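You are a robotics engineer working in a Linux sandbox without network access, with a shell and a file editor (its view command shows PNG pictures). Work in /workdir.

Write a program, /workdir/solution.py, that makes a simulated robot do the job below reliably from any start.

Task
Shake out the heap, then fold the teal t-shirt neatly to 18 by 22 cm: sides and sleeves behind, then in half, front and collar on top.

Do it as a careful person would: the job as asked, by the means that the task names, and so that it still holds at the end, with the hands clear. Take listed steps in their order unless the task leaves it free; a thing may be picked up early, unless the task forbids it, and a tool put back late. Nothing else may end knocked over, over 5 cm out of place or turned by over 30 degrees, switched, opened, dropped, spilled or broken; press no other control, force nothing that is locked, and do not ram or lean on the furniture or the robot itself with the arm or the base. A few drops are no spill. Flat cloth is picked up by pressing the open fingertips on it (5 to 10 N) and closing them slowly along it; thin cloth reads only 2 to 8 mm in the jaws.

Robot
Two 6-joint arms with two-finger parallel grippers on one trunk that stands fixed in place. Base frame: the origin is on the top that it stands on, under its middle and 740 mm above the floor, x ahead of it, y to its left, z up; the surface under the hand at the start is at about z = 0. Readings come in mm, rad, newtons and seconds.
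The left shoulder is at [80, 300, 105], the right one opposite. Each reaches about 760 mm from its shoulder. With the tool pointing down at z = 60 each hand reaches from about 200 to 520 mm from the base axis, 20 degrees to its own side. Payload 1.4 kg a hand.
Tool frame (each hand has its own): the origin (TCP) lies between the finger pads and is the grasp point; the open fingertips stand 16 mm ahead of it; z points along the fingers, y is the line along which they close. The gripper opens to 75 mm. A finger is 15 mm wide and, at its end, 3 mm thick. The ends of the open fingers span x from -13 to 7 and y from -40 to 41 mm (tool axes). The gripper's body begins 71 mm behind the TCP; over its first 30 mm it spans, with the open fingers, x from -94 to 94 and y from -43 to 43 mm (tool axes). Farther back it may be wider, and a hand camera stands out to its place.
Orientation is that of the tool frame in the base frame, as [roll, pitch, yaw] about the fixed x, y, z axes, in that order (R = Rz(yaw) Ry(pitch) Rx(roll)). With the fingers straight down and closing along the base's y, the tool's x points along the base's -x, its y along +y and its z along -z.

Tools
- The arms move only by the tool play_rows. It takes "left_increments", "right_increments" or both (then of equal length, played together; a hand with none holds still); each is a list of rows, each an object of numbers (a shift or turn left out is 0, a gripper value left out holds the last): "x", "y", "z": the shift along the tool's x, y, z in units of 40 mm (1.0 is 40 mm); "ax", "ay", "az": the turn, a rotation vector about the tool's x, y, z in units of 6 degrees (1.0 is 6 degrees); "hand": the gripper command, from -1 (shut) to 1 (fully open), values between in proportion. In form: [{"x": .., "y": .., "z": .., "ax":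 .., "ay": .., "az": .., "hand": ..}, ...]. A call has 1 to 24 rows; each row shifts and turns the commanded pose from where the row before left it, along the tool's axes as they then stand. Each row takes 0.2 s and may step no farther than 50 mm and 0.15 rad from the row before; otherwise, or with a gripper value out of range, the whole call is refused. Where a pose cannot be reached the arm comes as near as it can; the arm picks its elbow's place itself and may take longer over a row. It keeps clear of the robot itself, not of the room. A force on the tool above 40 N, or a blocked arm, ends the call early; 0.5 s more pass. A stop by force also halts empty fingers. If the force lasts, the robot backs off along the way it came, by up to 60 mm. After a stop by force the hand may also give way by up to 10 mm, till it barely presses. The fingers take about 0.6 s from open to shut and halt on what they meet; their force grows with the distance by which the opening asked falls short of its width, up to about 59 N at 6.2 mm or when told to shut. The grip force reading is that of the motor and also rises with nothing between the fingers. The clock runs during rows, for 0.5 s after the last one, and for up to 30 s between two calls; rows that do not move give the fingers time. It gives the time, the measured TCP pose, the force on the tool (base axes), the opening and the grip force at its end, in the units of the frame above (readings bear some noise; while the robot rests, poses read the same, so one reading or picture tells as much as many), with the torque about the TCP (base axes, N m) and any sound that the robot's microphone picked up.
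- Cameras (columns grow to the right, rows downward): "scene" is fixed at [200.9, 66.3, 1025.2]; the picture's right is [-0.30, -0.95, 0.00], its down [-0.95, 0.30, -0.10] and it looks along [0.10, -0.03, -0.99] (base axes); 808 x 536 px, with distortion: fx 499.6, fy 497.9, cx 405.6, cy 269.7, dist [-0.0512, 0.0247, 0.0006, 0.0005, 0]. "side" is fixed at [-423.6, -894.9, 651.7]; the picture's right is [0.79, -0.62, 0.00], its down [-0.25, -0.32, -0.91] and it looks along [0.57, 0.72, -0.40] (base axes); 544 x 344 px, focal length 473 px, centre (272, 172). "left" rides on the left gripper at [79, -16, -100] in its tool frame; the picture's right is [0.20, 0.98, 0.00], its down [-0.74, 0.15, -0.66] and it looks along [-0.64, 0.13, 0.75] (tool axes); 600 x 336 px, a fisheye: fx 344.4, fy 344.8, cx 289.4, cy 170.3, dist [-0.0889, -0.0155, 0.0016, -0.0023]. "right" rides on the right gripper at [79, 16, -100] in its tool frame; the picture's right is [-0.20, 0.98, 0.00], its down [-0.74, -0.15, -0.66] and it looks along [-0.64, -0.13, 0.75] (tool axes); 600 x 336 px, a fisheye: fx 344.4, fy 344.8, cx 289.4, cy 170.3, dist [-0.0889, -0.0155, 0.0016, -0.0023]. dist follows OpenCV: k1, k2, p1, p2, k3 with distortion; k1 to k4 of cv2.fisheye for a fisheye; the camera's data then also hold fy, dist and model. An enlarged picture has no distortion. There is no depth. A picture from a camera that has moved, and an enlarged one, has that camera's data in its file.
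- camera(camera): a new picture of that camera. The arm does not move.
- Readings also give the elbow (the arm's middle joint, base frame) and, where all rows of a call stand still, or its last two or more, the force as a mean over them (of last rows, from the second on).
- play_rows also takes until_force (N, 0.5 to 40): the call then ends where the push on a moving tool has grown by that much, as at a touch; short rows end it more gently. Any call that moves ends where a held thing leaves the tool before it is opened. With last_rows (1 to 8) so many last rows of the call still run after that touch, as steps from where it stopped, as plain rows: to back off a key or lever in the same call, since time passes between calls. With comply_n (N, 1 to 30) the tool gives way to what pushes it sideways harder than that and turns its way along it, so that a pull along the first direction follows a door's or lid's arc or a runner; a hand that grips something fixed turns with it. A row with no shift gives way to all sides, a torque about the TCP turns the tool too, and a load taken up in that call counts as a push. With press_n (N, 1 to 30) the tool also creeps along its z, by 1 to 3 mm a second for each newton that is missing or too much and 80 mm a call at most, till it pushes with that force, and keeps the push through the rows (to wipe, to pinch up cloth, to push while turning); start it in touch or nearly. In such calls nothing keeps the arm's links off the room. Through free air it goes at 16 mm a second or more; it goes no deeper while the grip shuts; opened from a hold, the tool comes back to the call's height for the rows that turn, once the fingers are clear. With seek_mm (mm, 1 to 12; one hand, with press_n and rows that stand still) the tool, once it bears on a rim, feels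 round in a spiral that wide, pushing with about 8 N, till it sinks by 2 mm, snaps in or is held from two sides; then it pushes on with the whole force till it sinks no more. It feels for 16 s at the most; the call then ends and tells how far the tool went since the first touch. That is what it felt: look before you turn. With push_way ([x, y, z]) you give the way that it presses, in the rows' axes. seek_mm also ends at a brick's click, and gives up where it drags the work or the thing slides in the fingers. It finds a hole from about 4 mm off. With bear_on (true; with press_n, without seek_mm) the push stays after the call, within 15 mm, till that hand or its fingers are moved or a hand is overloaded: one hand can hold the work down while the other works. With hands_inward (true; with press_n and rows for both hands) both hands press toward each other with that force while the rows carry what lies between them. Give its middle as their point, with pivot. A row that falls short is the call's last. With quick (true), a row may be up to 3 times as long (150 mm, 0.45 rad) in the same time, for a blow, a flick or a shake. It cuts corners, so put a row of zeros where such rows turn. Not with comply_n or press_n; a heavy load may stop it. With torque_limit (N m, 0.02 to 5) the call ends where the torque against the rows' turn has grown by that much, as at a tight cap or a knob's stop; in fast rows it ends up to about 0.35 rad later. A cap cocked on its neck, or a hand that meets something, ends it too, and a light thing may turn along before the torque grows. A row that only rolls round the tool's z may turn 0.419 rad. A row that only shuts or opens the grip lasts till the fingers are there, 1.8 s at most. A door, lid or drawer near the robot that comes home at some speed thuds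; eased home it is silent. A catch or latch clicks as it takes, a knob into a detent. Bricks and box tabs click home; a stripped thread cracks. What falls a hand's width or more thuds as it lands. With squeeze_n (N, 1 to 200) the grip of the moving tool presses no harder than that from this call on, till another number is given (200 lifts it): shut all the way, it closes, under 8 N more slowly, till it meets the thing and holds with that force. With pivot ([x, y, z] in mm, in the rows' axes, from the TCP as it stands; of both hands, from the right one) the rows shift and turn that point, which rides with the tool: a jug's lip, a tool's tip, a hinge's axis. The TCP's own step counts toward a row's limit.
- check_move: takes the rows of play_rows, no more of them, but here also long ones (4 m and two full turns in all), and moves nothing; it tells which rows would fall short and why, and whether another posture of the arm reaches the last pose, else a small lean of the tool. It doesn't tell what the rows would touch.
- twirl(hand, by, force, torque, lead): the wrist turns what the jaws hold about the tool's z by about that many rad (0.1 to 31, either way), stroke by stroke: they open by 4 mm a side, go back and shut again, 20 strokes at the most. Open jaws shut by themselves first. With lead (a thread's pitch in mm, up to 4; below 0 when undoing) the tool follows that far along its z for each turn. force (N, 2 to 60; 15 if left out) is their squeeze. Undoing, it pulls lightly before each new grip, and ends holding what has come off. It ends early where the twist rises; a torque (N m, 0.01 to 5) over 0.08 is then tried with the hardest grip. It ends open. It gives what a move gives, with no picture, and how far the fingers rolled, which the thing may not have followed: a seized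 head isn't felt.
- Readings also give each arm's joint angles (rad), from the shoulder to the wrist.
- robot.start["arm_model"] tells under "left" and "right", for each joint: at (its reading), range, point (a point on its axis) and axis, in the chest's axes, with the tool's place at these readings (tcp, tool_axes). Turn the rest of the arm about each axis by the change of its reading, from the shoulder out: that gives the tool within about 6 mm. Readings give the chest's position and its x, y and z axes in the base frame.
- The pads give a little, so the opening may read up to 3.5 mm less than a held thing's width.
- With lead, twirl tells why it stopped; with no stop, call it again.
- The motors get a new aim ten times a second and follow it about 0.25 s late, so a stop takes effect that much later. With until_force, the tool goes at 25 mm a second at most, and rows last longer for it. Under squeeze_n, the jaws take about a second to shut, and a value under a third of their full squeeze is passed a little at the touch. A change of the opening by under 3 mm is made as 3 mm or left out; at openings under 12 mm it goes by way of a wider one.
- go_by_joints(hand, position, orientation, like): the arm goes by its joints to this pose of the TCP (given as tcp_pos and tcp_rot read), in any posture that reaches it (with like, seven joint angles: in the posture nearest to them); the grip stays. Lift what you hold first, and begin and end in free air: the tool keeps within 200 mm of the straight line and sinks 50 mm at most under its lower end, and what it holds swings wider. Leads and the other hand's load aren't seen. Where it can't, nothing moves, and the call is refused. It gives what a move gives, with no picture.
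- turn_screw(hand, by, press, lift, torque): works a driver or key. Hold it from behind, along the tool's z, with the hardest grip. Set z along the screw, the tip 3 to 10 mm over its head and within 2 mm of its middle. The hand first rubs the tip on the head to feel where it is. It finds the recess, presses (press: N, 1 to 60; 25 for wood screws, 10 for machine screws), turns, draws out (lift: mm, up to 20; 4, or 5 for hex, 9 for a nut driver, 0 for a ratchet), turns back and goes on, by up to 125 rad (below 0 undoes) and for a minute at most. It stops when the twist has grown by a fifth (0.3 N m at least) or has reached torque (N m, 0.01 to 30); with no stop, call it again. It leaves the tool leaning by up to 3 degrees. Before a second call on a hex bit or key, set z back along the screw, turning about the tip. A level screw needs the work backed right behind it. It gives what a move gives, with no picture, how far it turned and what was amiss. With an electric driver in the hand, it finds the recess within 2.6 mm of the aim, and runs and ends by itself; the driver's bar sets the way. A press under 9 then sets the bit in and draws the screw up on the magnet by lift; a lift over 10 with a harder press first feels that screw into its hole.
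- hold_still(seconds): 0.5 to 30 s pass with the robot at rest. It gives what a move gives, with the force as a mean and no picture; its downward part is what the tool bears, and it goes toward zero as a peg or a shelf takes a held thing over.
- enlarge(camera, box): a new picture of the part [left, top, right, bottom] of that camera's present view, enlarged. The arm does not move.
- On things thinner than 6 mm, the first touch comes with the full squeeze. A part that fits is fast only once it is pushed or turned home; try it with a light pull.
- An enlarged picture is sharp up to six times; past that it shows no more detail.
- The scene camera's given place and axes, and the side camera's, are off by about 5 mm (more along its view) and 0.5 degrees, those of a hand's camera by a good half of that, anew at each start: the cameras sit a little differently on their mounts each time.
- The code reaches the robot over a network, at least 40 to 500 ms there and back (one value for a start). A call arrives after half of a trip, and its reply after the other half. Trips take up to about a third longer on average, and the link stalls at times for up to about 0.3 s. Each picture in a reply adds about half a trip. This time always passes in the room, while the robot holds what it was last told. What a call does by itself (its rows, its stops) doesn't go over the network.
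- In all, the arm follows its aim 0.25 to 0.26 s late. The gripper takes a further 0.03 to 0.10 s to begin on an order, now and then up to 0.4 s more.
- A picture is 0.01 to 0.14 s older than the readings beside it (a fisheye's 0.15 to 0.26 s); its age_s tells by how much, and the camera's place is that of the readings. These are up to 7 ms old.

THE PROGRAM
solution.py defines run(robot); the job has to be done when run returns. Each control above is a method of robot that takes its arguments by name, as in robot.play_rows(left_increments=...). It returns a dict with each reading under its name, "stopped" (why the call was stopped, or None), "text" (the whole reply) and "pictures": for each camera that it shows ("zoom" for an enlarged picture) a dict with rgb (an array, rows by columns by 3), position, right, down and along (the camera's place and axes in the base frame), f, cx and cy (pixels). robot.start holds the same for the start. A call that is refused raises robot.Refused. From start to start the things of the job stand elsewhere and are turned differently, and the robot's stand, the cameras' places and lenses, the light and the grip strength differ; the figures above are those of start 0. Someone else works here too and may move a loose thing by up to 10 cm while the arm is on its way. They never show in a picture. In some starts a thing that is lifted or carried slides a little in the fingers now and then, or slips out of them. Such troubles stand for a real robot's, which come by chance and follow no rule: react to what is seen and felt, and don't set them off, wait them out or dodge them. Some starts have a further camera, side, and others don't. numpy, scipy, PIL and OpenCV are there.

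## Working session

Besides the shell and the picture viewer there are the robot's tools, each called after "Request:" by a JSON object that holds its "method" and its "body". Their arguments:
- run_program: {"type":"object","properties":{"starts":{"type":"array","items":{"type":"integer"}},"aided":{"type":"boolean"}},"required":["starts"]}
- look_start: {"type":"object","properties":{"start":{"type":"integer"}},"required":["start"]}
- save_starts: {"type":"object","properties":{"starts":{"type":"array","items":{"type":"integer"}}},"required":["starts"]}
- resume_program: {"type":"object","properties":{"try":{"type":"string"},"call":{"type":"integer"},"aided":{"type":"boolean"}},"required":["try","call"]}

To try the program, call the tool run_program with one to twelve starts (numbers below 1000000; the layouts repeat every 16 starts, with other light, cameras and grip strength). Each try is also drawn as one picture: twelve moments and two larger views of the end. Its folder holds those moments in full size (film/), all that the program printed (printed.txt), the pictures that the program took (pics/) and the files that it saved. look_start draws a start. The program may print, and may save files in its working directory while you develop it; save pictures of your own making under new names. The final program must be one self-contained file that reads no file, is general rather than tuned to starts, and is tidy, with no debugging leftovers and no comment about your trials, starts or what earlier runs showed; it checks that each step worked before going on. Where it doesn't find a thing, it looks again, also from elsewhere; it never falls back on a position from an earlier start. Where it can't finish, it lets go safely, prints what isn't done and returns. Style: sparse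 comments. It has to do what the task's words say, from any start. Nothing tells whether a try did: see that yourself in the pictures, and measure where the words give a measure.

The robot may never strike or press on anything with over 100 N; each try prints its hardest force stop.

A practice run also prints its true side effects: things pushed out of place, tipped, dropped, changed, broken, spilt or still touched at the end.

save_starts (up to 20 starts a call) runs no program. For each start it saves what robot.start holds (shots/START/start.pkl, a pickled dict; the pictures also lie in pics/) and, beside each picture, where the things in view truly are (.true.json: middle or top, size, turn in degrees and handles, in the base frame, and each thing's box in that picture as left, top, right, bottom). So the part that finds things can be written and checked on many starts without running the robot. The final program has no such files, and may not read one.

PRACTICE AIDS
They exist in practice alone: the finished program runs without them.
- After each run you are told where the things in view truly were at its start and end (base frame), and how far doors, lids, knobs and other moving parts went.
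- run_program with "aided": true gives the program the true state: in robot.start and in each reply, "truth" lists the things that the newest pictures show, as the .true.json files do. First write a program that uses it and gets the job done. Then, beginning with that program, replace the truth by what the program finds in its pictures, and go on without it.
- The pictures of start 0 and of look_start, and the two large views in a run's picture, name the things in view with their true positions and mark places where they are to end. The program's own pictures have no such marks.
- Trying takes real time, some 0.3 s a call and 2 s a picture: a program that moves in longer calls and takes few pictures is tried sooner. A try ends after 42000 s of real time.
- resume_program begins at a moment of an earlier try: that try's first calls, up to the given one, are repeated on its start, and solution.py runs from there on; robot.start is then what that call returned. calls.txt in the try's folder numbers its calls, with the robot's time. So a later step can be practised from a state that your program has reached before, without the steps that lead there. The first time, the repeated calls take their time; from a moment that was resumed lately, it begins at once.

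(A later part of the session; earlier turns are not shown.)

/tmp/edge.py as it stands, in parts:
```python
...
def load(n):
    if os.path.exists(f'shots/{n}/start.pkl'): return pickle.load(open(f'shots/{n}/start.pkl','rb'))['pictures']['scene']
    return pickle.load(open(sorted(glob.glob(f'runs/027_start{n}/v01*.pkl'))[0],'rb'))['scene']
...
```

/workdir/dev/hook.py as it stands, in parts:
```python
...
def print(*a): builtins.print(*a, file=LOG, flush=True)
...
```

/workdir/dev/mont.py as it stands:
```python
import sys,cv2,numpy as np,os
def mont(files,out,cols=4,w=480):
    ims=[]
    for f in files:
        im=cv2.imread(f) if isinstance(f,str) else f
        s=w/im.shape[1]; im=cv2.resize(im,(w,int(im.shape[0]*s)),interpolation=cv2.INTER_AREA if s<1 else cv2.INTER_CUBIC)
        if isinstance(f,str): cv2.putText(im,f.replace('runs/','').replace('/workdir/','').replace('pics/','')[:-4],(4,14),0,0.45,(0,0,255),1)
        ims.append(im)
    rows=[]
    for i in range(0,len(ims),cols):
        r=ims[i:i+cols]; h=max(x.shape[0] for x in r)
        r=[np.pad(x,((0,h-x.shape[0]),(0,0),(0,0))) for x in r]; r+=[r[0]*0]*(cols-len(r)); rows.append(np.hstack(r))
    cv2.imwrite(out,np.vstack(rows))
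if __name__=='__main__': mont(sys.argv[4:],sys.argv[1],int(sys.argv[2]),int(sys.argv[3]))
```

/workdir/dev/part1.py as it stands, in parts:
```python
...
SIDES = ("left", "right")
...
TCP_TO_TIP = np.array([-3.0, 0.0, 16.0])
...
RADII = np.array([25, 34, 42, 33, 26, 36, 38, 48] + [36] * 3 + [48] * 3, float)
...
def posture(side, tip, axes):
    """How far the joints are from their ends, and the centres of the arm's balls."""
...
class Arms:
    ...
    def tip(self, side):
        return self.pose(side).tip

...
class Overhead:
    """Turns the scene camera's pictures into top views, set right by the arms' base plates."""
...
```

View /tmp/a.png

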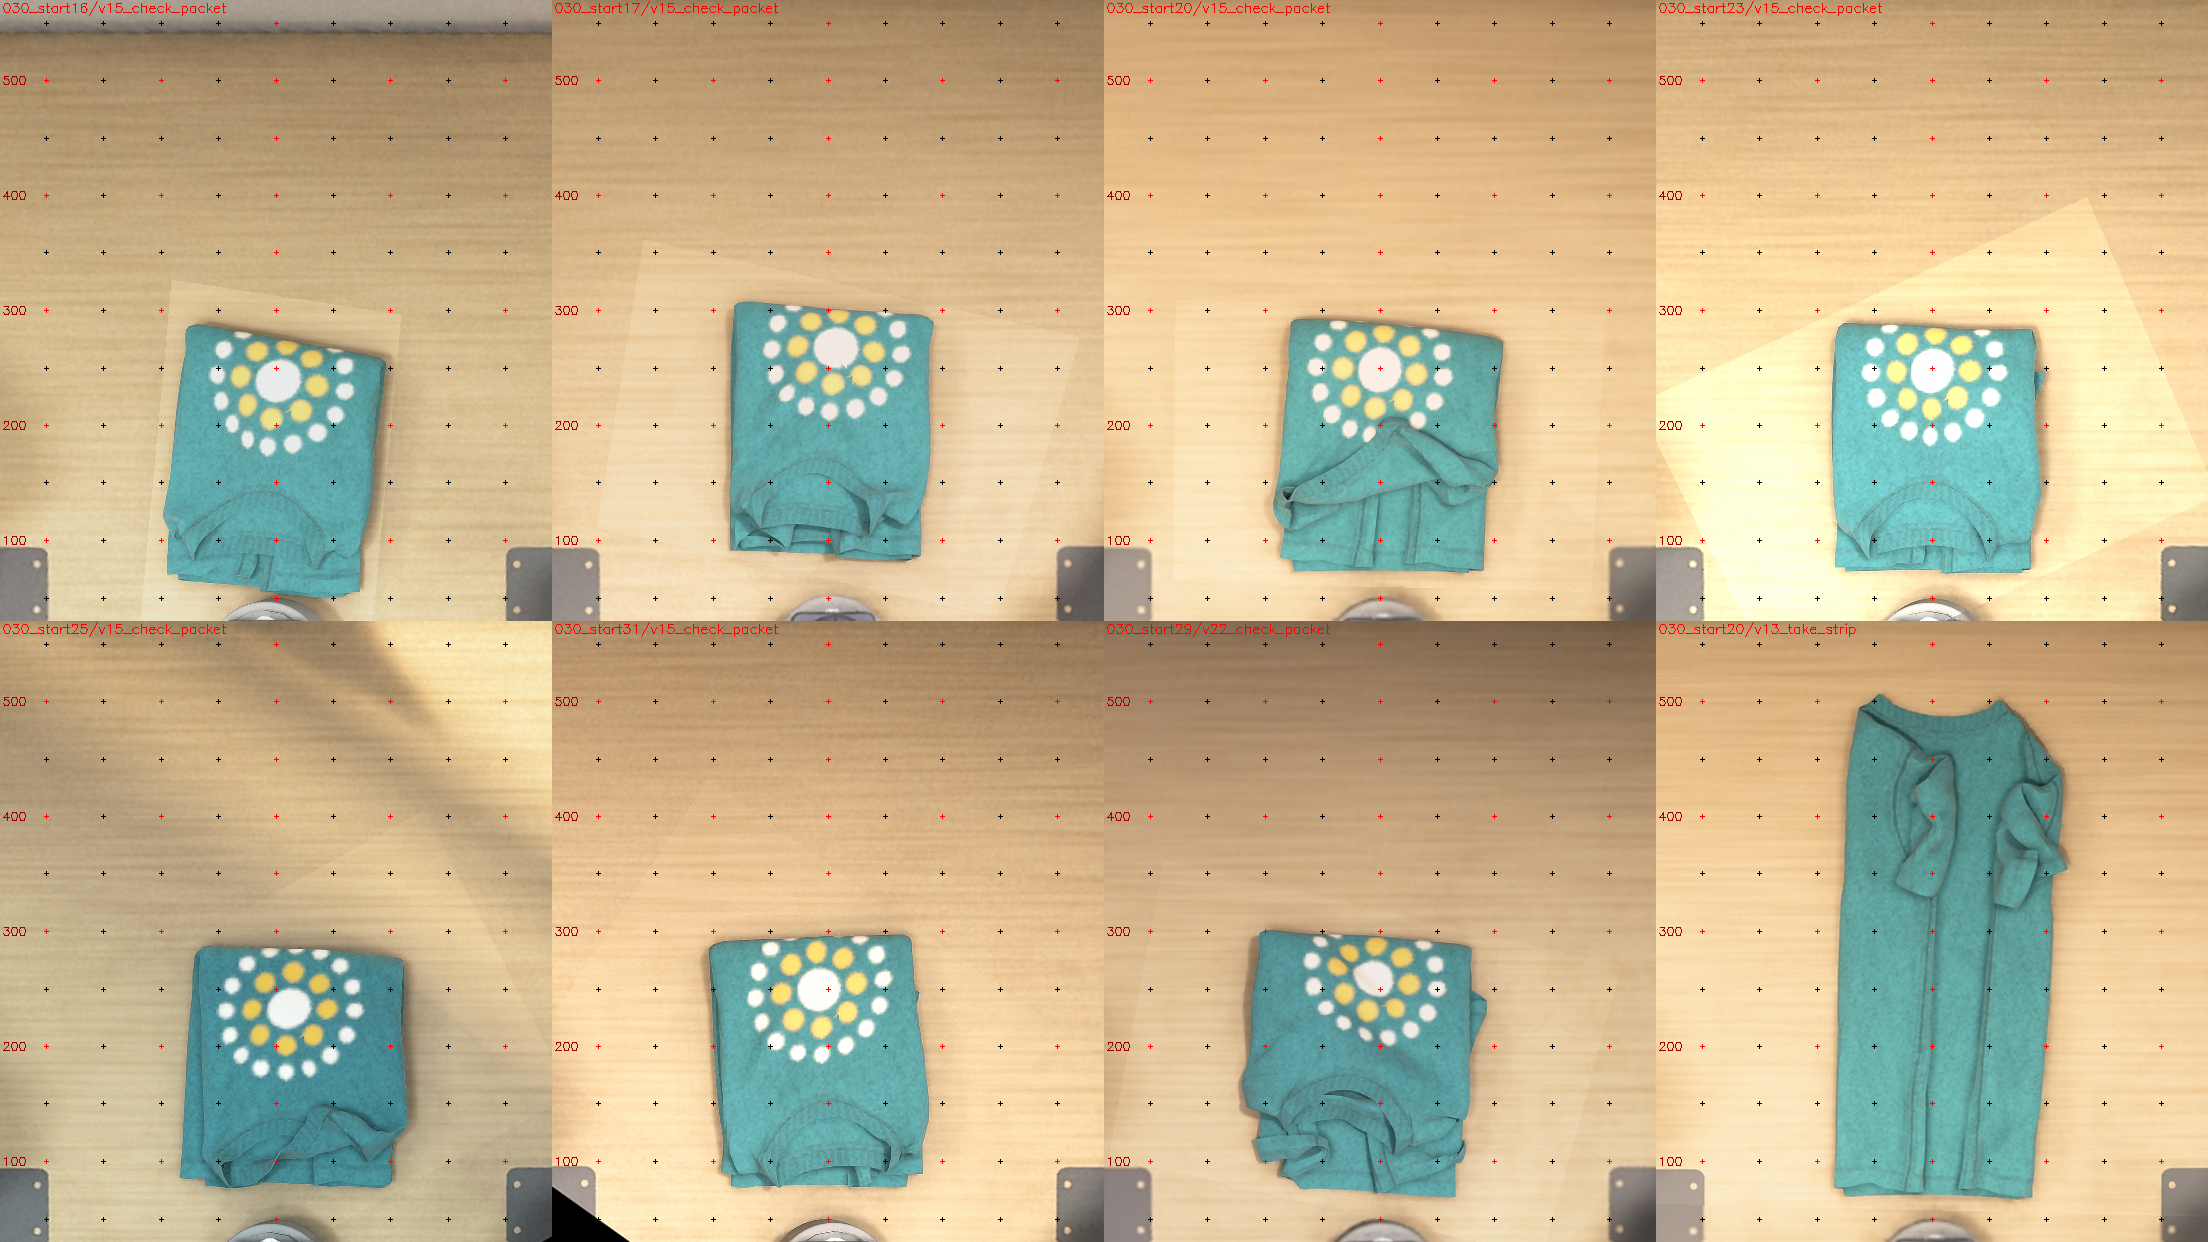

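```bash
cd /workdir && ls runs/030_start27/film | head -20; for s in 20 25 29 16 23; do echo == $s; sed -n '/_take_strip /,/_check_packet/p' runs/030_start$s/log.txt | grep -v "side \|frame" | cut -c1-220; done; python3 - <<'EOF'
import pickle,glob
for f in sorted(glob.glob('/workdir/runs/030_start27/v*.pkl')):
    d=pickle.load(open(f,'rb'))['read']; print(f[-22:], d['left_joint angles'], d['left_tcp_pos'], d['left_tcp_rot'])
EOF
```

```text
00_0s.png
01_23s.png
02_65s.png
03_92s.png
04_110s.png
05_139s.png
06_187s.png
07_218s.png
08_234s.png
09_250s.png
10_268s.png
11_291s.png
== 20
#68    v13_take_strip area 73148 print 2 open 0.52 top 51.0 [[77, -33, 19], [75, 25, 17], [426, 15, 21], [360, -103, 24], [492, -4, 2]]
    pinch left [480.23  49.21] closing 42 fingers [ 0.36 -0.4  -0.84]
    pinch right [428.96 -97.17] closing 132 fingers [ 0.4   0.36 -0.84]
#70 [155.7|5283] grasp l [482  55  65] e[2 5 5] F[-4  2 -2] o35.6 f0 t0 | r [ 424 -103   59] e[-5 -6 -1] F[-2 -2  0] o36.0 f0 t0
#72 [157.7|5306] grasp l [490  45  13] e[12  0 20] F[1 1 5] o35.6 f0 t1 | r [436 -93   9] e[ 8  1 16] F[ 1 -1  4] o36.0 f0 t-0
#73 [159.8|5377] grasp l [489  40  14] e[11 -5 21] F[1 0 5] o2.6 f55 t1 | r [438 -88   9] e[10  7 19] F[-1  0  4] o4.3 f54 t-1
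#74 [161.5|5433] fold_in_half l [514  37  22] e[-3 -1  4] F[-4  1 -1] o2.6 f54 t0 | r [463 -89  20] e[-3  1  2] F[-3 -1 -1] o4.3 f53 t-0
#75    v14_fold_in_half area 67631 print 0 open 0.5 top 51.0 [[108, -33, 16], [105, 18, 18], [458, 12, 21], [399, -91, 34], [524, -5, 2]]
   halffold ((-80, 26, 15), -10) {'left': array([407.95,  59.78]), 'right': array([361.35, -67.85])}
#77 [167.0|5682] fold_in_half l [134  47  26] e[ 6 -8  8] F[2 0 4] o2.6 f55 t15 | r [177 -69  26] e[7 5 8] F[ 2 -1  3] o4.0 f52 t-16
#78 [170.7|5819] fold_in_half l [286 407 166] e[-4 -3  1] F[-2 -1 -3] o74.9 f0 t0 | r [ 295 -413  166] e[ 5 -3  1] F[-2  2 -2] o74.9 f0 t-0
#79    v15_check_packet area 27337 print 0 open 0.27 top 57.0 [[81, -28, 13], [79, 24, 18], [230, -5, 8], [199, -70, 10], [163, 42, 35]]
== 25
#68    v13_take_strip area 73602 print 28 open 0.51 top 44.0 [[70, -36, 18], [72, 31, 17], [417, 32, 18], [386, -49, 22], [493, 14, 2]]
    pinch left [478.01  66.78] closing 46 fingers [ 0.39 -0.38 -0.84]
    pinch right [468.65 -68.64] closing 136 fingers [ 0.38  0.39 -0.84]
#70 [136.2|5752] grasp l [475  71  63] e[-3  4  3] F[1 1 1] o36.0 f0 t-0 | r [468 -74  63] e[-1 -5  3] F[0 0 0] o35.8 f0 t-0
#72 [137.5|5776] grasp l [481  65   2] e[5 0 9] F[1 0 2] o36.0 f0 t0 | r [477 -63  13] e[10  2 20] F[1 0 3] o35.9 f0 t-1
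#73 [139.7|5844] grasp l [486  60   0] e[ 9 -5 16] F[0 0 3] o2.8 f52 t0 | r [477 -59  14] e[10  5 21] F[1 0 4] o2.8 f52 t-1
#74 [141.1|5886] fold_in_half l [508  60  21] e[-2  0  3] F[-4  1 -1] o2.8 f52 t0 | r [499 -57  21] e[-1  2  3] F[-3 -1  0] o2.8 f52 t-0
#75    v14_fold_in_half area 70013 print 31 open 0.49 top 44.0 [[104, -36, 18], [103, 27, 16], [451, 32, 17], [423, -49, 22], [521, 19, 2]]
   halffold ((-80, 26, 15), -10) {'left': array([409.1 ,  61.92]), 'right': array([397.57, -54.88])}
    ? arms apart (3, 'row', 20, 'balls', 5, 5)
    ? arms apart (5, 'row', 17, 'balls', 5, 5)
#77 [145.7|6078] fold_in_half l [124  41  25] e[ 4 -6  7] F[0 0 2] o2.5 f52 t15 | r [139 -60  27] e[5 9 9] F[3 0 2] o2.8 f52 t-15
    ? arms apart (3, 'row', 2, 'balls', 5, 5)
#78 [149.1|6154] fold_in_half l [290 409 163] e[ 0 -1 -2] F[-2 -2 -2] o74.5 f0 t0 | r [ 291 -410  164] e[ 1  0 -1] F[-2  2 -3] o75.0 f0 t-0
#79    v15_check_packet area 37157 print 5855 open 0.26 top 49.0 [[81, -33, 19], [85, 30, 11], [163, 27, 15], [206, -78, 12], [101, -3, 40]]
== 29
#108    v20_take_strip area 72350 print 0 open 0.51 top 52.0 [[79, -56, 22], [111, 60, 26], [369, 82, 37], [384, -63, 20], [478, 7, 2]]
    pinch left [446.75  96.28] closing 43 fingers [ 0.37 -0.4  -0.84]
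    pinch right [452.84 -59.97] closing 133 fingers [ 0.4   0.37 -0.84]
#110 [214.7|6942] grasp l [447  99  64] e[0 2 4] F[-3  2 -1] o35.9 f0 t0 | r [448 -64  61] e[-4 -4  1] F[-4 -2 -1] o35.9 f0 t-0
#112 [216.1|6969] grasp l [459  89  20] e[13 -5 27] F[0 2 8] o35.9 f0 t1 | r [460 -55  13] e[ 8  4 20] F[-2 -2  5] o35.9 f1 t-1
#113 [217.6|7019] grasp l [458  85  20] e[ 12 -10  27] F[-1  1  6] o1.8 f53 t0 | r [459 -53  13] e[ 7  6 20] F[-1 -1  3] o2.1 f52 t-0
#114 [219.0|7056] fold_in_half l [491  80  22] e[-4 -3  4] F[-3  2  0] o1.8 f53 t-1 | r [493 -52  20] e[-2  2  2] F[-2 -1 -1] o2.1 f53 t-0
#115    v21_fold_in_half area 70458 print 0 open 0.51 top 47.0 [[118, -59, 26], [147, 52, 25], [415, 79, 38], [430, -66, 25], [520, 3, 2]]
   halffold ((-80, 26, 15), -10) {'left': array([388.4 ,  68.42]), 'right': array([394.18, -63.76])}
    ? arms apart (1, 'row', 19, 'balls', 5, 5)
    ? arms apart (5, 'row', 16, 'balls', 5, 5)
#117 [223.5|7194] fold_in_half l [149  79  25] e[ 6 -7  7] F[ 3 -1  2] o1.6 f53 t15 | r [138 -39  25] e[4 7 7] F[1 1 2] o2.1 f53 t-15
    ? arms apart (1, 'row', 2, 'balls', 5, 5)
#118 [230.5|7416] fold_in_half l [292 410 164] e[ 2  0 -1] F[-2  0 -2] o74.6 f0 t0 | r [ 291 -408  165] e[1 2 0] F[-2  0 -1] o74.9 f0 t-0
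#119    v22_check_packet area 32386 print 440 open 0.28 top 44.0 [[81, -12, 11], [123, 56, 26], [262, 75, 9], [229, -92, 4], [138, 33, 9]]
== 16
#69    v13_take_strip area 68812 print 0 open 0.48 top 47.0 [[53, -8, 30], [66, 30, 18], [416, 18, 12], [358, 1, 27], [475, 5, 2]]
    pinch left [462.58  77.46] closing 44 fingers [ 0.38 -0.39 -0.84]
    pinch right [452.58 -61.39] closing 134 fingers [ 0.39  0.38 -0.84]
#71 [137.1|5169] grasp l [464  81  64] e[1 3 4] F[-4  1 -1] o35.8 f0 t0 | r [450 -67  61] e[-2 -6  1] F[-3 -1 -1] o35.8 f0 t-0
#73 [138.6|5189] grasp l [471  71  14] e[10 -3 21] F[0 1 7] o35.8 f0 t1 | r [459 -54   9] e[ 9  4 16] F[ 0 -1  4] o35.8 f0 t-1
#74 [139.9|5250] grasp l [470  70  15] e[ 9 -5 22] F[0 0 4] o2.3 f59 t0 | r [459 -52   9] e[ 9  6 19] F[-1  0  3] o2.9 f60 t-0
#75 [141.3|5317] fold_in_half l [497  67  22] e[-3 -2  4] F[-3  0 -2] o2.3 f59 t1 | r [487 -52  21] e[-2  1  3] F[-3 -1  0] o2.9 f60 t-0
#76    v14_fold_in_half area 66085 print 0 open 0.48 top 46.0 [[86, 6, 21], [97, 32, 18], [451, 18, 12], [394, -5, 25], [510, 1, 2]]
   halffold ((-80, 26, 15), -10) {'left': array([410.02,  65.26]), 'right': array([403.25, -53.56])}
    ? arms apart (2, 'row', 19, 'balls', 5, 5)
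    ? arms apart (3, 'row', 17, 'balls', 5, 5)
#78 [146.0|5526] fold_in_half l [110  67  25] e[ 3 -6  7] F[2 0 3] o2.3 f59 t15 | r [113 -40  24] e[2 7 6] F[1 2 3] o2.7 f59 t-15
    ? arms apart (2, 'row', 1, 'balls', 5, 5)
#79 [154.1|5838] fold_in_half l [291 409 163] e[ 1 -1 -2] F[-2 -2 -3] o75.0 f0 t0 | r [ 288 -410  163] e[-2  0 -2] F[-2  2 -2] o74.8 f0 t-0
#80    v15_check_packet area 31181 print 1447 open 0.26 top 43.0 [[57, 6, 17], [70, 31, 17], [198, 18, 11], [208, -39, 23], [89, 12, 16]]
== 23
#68    v13_take_strip area 69715 print 1 open 0.47 top 51.0 [[68, -20, 15], [77, 20, 23], [387, -1, 18], [366, -29, 17], [485, 12, 2]]
    pinch left [469.98  76.06] closing 46 fingers [ 0.39 -0.38 -0.84]
    pinch right [469.68 -55.48] closing 136 fingers [ 0.38  0.39 -0.84]
#70 [126.0|4379] grasp l [467  83  62] e[-3  7  2] F[-4  2 -2] o36.0 f0 t0 | r [468 -60  61] e[-2 -5  1] F[0 0 0] o35.6 f0 t-0
#72 [127.6|4412] grasp l [479  71  11] e[11 -1 18] F[0 1 4] o36.0 f0 t1 | r [476 -51  10] e[ 8  2 17] F[ 0 -1  4] o35.6 f0 t-1
#73 [128.9|4466] grasp l [477  68  11] e[10 -3 19] F[-1  1  4] o2.2 f55 t0 | r [476 -48  10] e[ 8  5 19] F[0 0 3] o2.7 f55 t-0
#74 [130.4|4540] fold_in_half l [503  70  21] e[-2  1  3] F[-4  2 -1] o2.2 f55 t0 | r [501 -48  22] e[-3 -1  4] F[-3 -1  0] o2.7 f54 t-0
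#75    v14_fold_in_half area 67652 print 0 open 0.47 top 51.0 [[98, -20, 14], [107, 20, 23], [422, -2, 19], [403, -32, 16], [520, 12, 2]]
   halffold ((-80, 26, 15), -10) {'left': array([408.3 ,  62.59]), 'right': array([404.27, -55.17])}
    ? arms apart (1, 'row', 20, 'balls', 5, 5)
    ? arms apart (3, 'row', 17, 'balls', 5, 5)
#77 [135.3|4798] fold_in_half l [119  54  25] e[ 3 -5  7] F[2 0 2] o2.2 f55 t14 | r [124 -55  24] e[2 4 6] F[1 1 2] o2.5 f55 t-14
    ? arms apart (1, 'row', 2, 'balls', 5, 5)
#78 [138.8|4928] fold_in_half l [289 412 165] e[-1  2  0] F[-1 -1  0] o75.1 f0 t1 | r [ 289 -413  164] e[-1 -3 -1] F[-2  2 -2] o75.1 f0 t-0
#79    v15_check_packet area 30582 print 1523 open 0.26 top 44.0 [[74, -18, 15], [81, 18, 17], [203, -20, 23], [242, -73, 16], [97, 4, 14]]
rt27/v01_take_hold.pkl [-0.442, 0.019, 0.0, 1.574, 1.428, 1.567, -0.014] [292.2, 409.6, 179.7] [-3.14, 0.122, -2.714]
rt27/v02_take_hold.pkl [-0.438, -0.016, 0.0, 1.632, 1.403, 1.566, -0.009] [285.7, 405.2, 174.2] [-3.136, 0.122, -2.712]
rt27/v03_take_tail.pkl [-0.045, -0.045, 0.0, 1.913, 1.257, 1.559, -0.026] [280.0, 309.1, 113.5] [-3.129, 0.017, -3.121]
rt27/v04_take_tail.pkl [-0.449, 0.003, 0.0, 1.599, 1.419, 1.569, -0.014] [287.7, 410.0, 177.5] [-3.141, 0.122, -2.707]
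start27/v05_spread.pkl [0.257, 0.312, 0.0, 1.684, 0.716, 1.553, -0.014] [454.8, 194.5, 72.7] [-3.131, 0.428, 2.869]
rt27/v06_take_hold.pkl [-0.433, 0.003, 0.0, 1.614, 1.421, 1.569, -0.005] [286.0, 404.5, 173.9] [-3.14, 0.101, -2.714]
t27/v07_lay_by_hem.pkl [1.351, -0.244, 0.0, 2.456, 0.853, 1.6, 0.475] [82.0, 132.5, 20.1] [-3.133, 0.084, 2.267]
t27/v08_lay_by_hem.pkl [-0.445, -0.016, 0.0, 1.613, 1.415, 1.573, -0.012] [285.0, 408.4, 178.5] [3.138, 0.129, -2.707]
rt27/v09_fold_side.pkl [-0.445, -0.016, 0.0, 1.613, 1.415, 1.573, -0.012] [285.0, 408.4, 178.5] [3.138, 0.129, -2.707]
rt27/v10_fold_side.pkl [-0.445, 0.017, 0.0, 1.597, 1.45, 1.571, -0.026] [282.0, 406.9, 174.9] [3.14, 0.075, -2.723]
rt27/v11_take_hold.pkl [-0.466, -0.021, 0.0, 1.614, 1.422, 1.531, -0.024] [283.2, 406.1, 179.9] [-3.105, 0.127, -2.7]
rt27/v12_take_tail.pkl [-0.051, -0.058, 0.0, 1.916, 1.253, 1.536, -0.023] [280.3, 306.7, 115.2] [-3.108, 0.032, -3.113]
rt27/v13_take_tail.pkl [-0.475, -0.024, 0.0, 1.611, 1.429, 1.539, -0.037] [280.6, 409.3, 181.3] [-3.115, 0.128, -2.703]
start27/v14_spread.pkl [0.168, 0.271, 0.0, 1.71, 0.7, 1.529, -0.002] [459.6, 225.8, 82.2] [-3.101, 0.461, 2.974]
start27/v15_regrip.pkl [0.166, 0.271, 0.0, 1.709, 0.7, 1.538, 0.0] [460.7, 227.2, 82.9] [-3.108, 0.463, 2.974]
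start27/v16_spread.pkl [0.171, 0.264, 0.0, 1.716, 0.705, 1.532, -0.003] [456.8, 225.0, 82.7] [-3.105, 0.457, 2.967]
rt27/v17_take_hold.pkl [-0.459, -0.007, 0.0, 1.62, 1.424, 1.538, -0.031] [283.3, 405.9, 175.2] [-3.112, 0.106, -2.712]
t27/v18_lay_by_hem.pkl [1.344, -0.284, 0.0, 2.473, 0.831, 1.602, 0.471] [84.1, 130.6, 21.2] [-3.113, 0.121, 2.273]
t27/v19_lay_by_hem.pkl [-0.466, -0.023, 0.0, 1.627, 1.405, 1.539, -0.037] [284.3, 408.9, 176.9] [-3.115, 0.136, -2.714]
rt27/v20_fold_side.pkl [-0.466, -0.023, 0.0, 1.627, 1.405, 1.539, -0.037] [284.3, 408.9, 176.9] [-3.115, 0.136, -2.714]
rt27/v21_fold_side.pkl [-0.452, -0.017, 0.0, 1.611, 1.415, 1.545, -0.021] [286.3, 406.2, 179.8] [-3.119, 0.135, -2.711]
7/v22_fold_in_half.pkl [-0.466, -0.026, 0.0, 1.621, 1.412, 1.531, -0.03] [284.0, 406.9, 178.9] [-3.105, 0.136, -2.705]
t27/v23_take_strip.pkl [-0.466, -0.026, 0.0, 1.621, 1.412, 1.531, -0.03] [284.0, 406.9, 178.9] [-3.105, 0.136, -2.705]
7/v24_fold_in_half.pkl [0.466, 0.501, 0.0, 1.609, 0.475, 1.354, -0.288] [476.5, 64.1, 36.9] [-3.11, 0.592, 2.335]
rt27/v25_take_hold.pkl [-0.466, -0.012, 0.0, 1.606, 1.419, 1.532, -0.035] [285.7, 408.1, 179.5] [-3.107, 0.131, -2.71]
rt27/v26_take_tail.pkl [-0.056, -0.059, 0.0, 1.932, 1.253, 1.566, -0.033] [275.5, 312.4, 112.0] [-3.137, 0.016, -3.119]
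```

View /workdir/runs/030_start27/film.png

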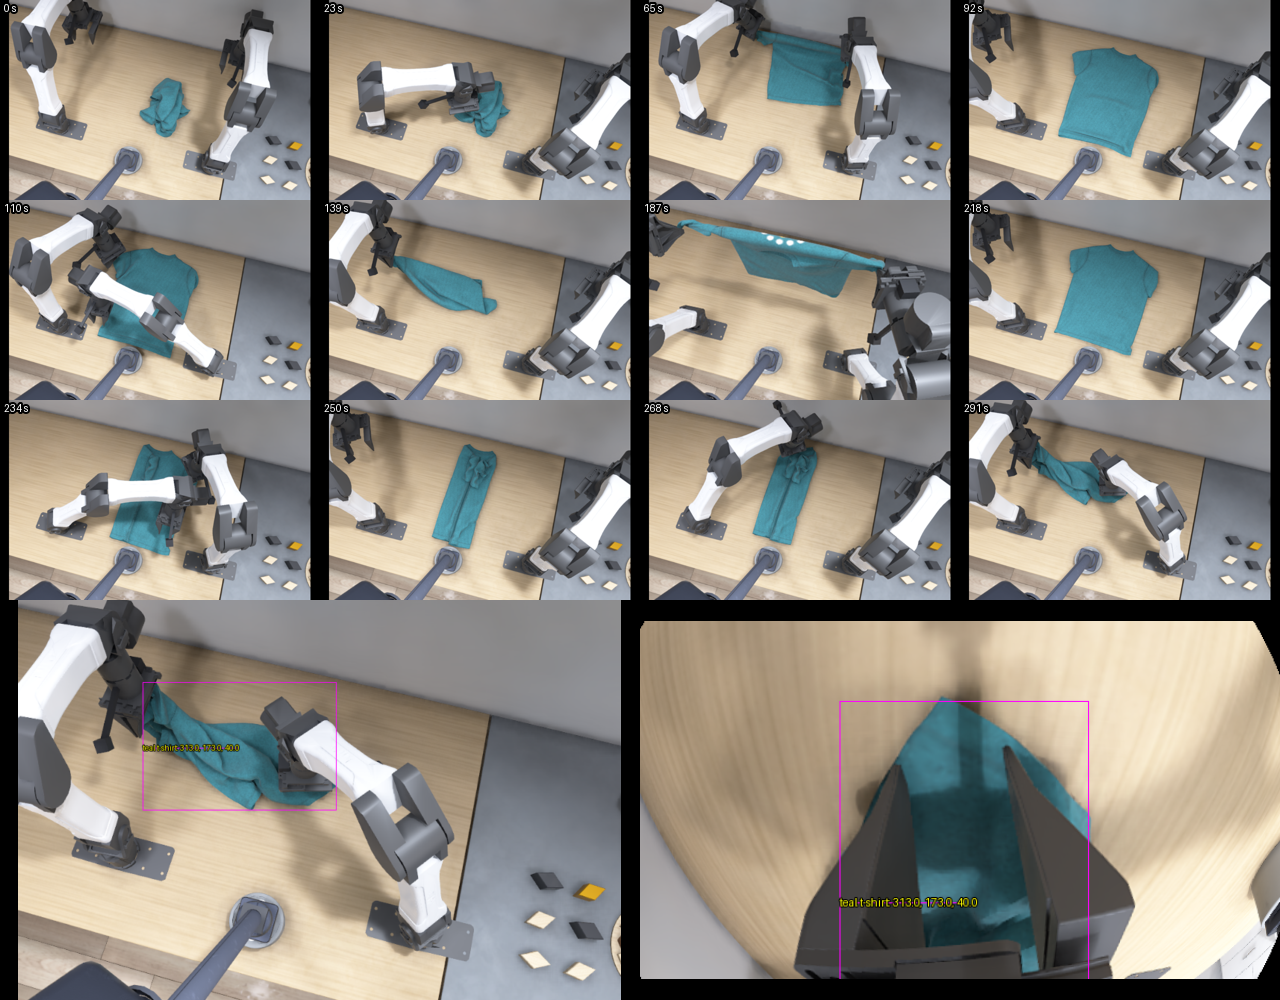

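```bash
cd /workdir && cat > /tmp/t.py <<'EOF'
import pickle,sys,glob
exec(open('/workdir/dev/part1.py').read())
for r in ['030_start27','026_start11','030_start16','029_start21','029_start26','029_start35','030_start23']:
    f=sorted(glob.glob(f'/workdir/runs/{r}/v*.pkl'))
    p=pickle.load(open(f[0],'rb'))['scene']; o=Overhead(p); print(r,o.table_edge,o.eye)
    for g in f:
        if 'fold_in_half' in g:
            d=pickle.load(open(g,'rb'))['read']
            for k in SIDES:
                ax=Rotation.from_euler('xyz',d[k+'_tcp_rot']).as_matrix(); tip=np.array(d[k+'_tcp_pos'])+ax@TCP_TO_TIP
                if tip[0]>400: b=posture(k,tip,ax)[1]; print('  ',k,tip.round(),(b[:,0]+RADII).round()[:8],b[5].round())
for n in (11,43):
    s=pickle.load(open(f'/workdir/shots/{n}/start.pkl','rb')); print(n,Overhead(s['pictures']['scene']).table_edge)
EOF
python3 /tmp/t.py; grep -l "leant on" runs/0[23]*/log.txt; python3 dev/mont.py /tmp/b.png 2 900 runs/030_start27/film/10_268s.png runs/030_start27/v24*.jpg runs/030_start27/v25*.jpg runs/030_start27/pics/000_scene.png; ls runs/030_start27/pics | head
```

```text
030_start27 544.0 [ -24.6 -129.7  995.7]
   left [484.  56.  25.] [505. 515. 524. 484. 421. 532. 444. 239.] [496.  81. 237.]
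   right [485. -49.  21.] [505. 515. 522. 479. 413. 525. 439. 239.] [489. -62. 235.]
026_start11 548.0 [ 131.6  114.4 1022.8]
   left [469.  54.  23.] [489. 499. 507. 467. 406. 514. 427. 227.] [478.  78. 235.]
   right [475. -63.  15.] [496. 505. 513. 470. 403. 516. 429. 230.] [480. -79. 229.]
030_start16 542.0 [ 114.1 -230.8  991.4]
   left [497.  67.  22.] [517. 525. 531. 489. 429. 535. 446. 240.] [499.  92. 235.]
   right [487. -52.  21.] [507. 517. 525. 483. 418. 530. 443. 241.] [494. -68. 234.]
029_start21 545.0 [  31.6  -61.1 1009.2]
   left [501.  67.  20.] [521. 529. 534. 490. 428. 536. 446. 241.] [500.  90. 233.]
   right [495. -57.  22.] [515. 523. 530. 489. 430. 535. 447. 242.] [499. -84. 234.]
029_start26 545.0 [ 127.3    5.  1023.4]
   left [498.  82.  21.] [518. 528. 536. 492. 423. 540. 450. 242.] [504.  99. 234.]
   right [501. -28.  21.] [521. 528. 532. 491. 438. 534. 447. 247.] [498. -57. 232.]
029_start35 547.0 [  57.9  120.7 1008.8]
   left [500.  75.  23.] [519. 527. 533. 489. 426. 534. 444. 238.] [498.  99. 236.]
   right [497. -59.  21.] [517. 525. 531. 490. 431. 536. 447. 242.] [500. -85. 233.]
030_start23 597.0 [ 130.8  -84.5 1006.1]
   left [503.  70.  21.] [523. 533. 541. 498. 433. 546. 458. 249.] [510.  89. 234.]
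   right [501. -48.  22.] [522. 531. 539. 498. 435. 545. 458. 252.] [509. -67. 235.]
11 547.0
43 545.0
runs/029_start28/log.txt
runs/030_start27/log.txt
000_left.json
000_left.png
000_right.json
000_right.png
000_scene.json
000_scene.png
000_side.json
000_side.png
002_scene.json
002_scene.png
```

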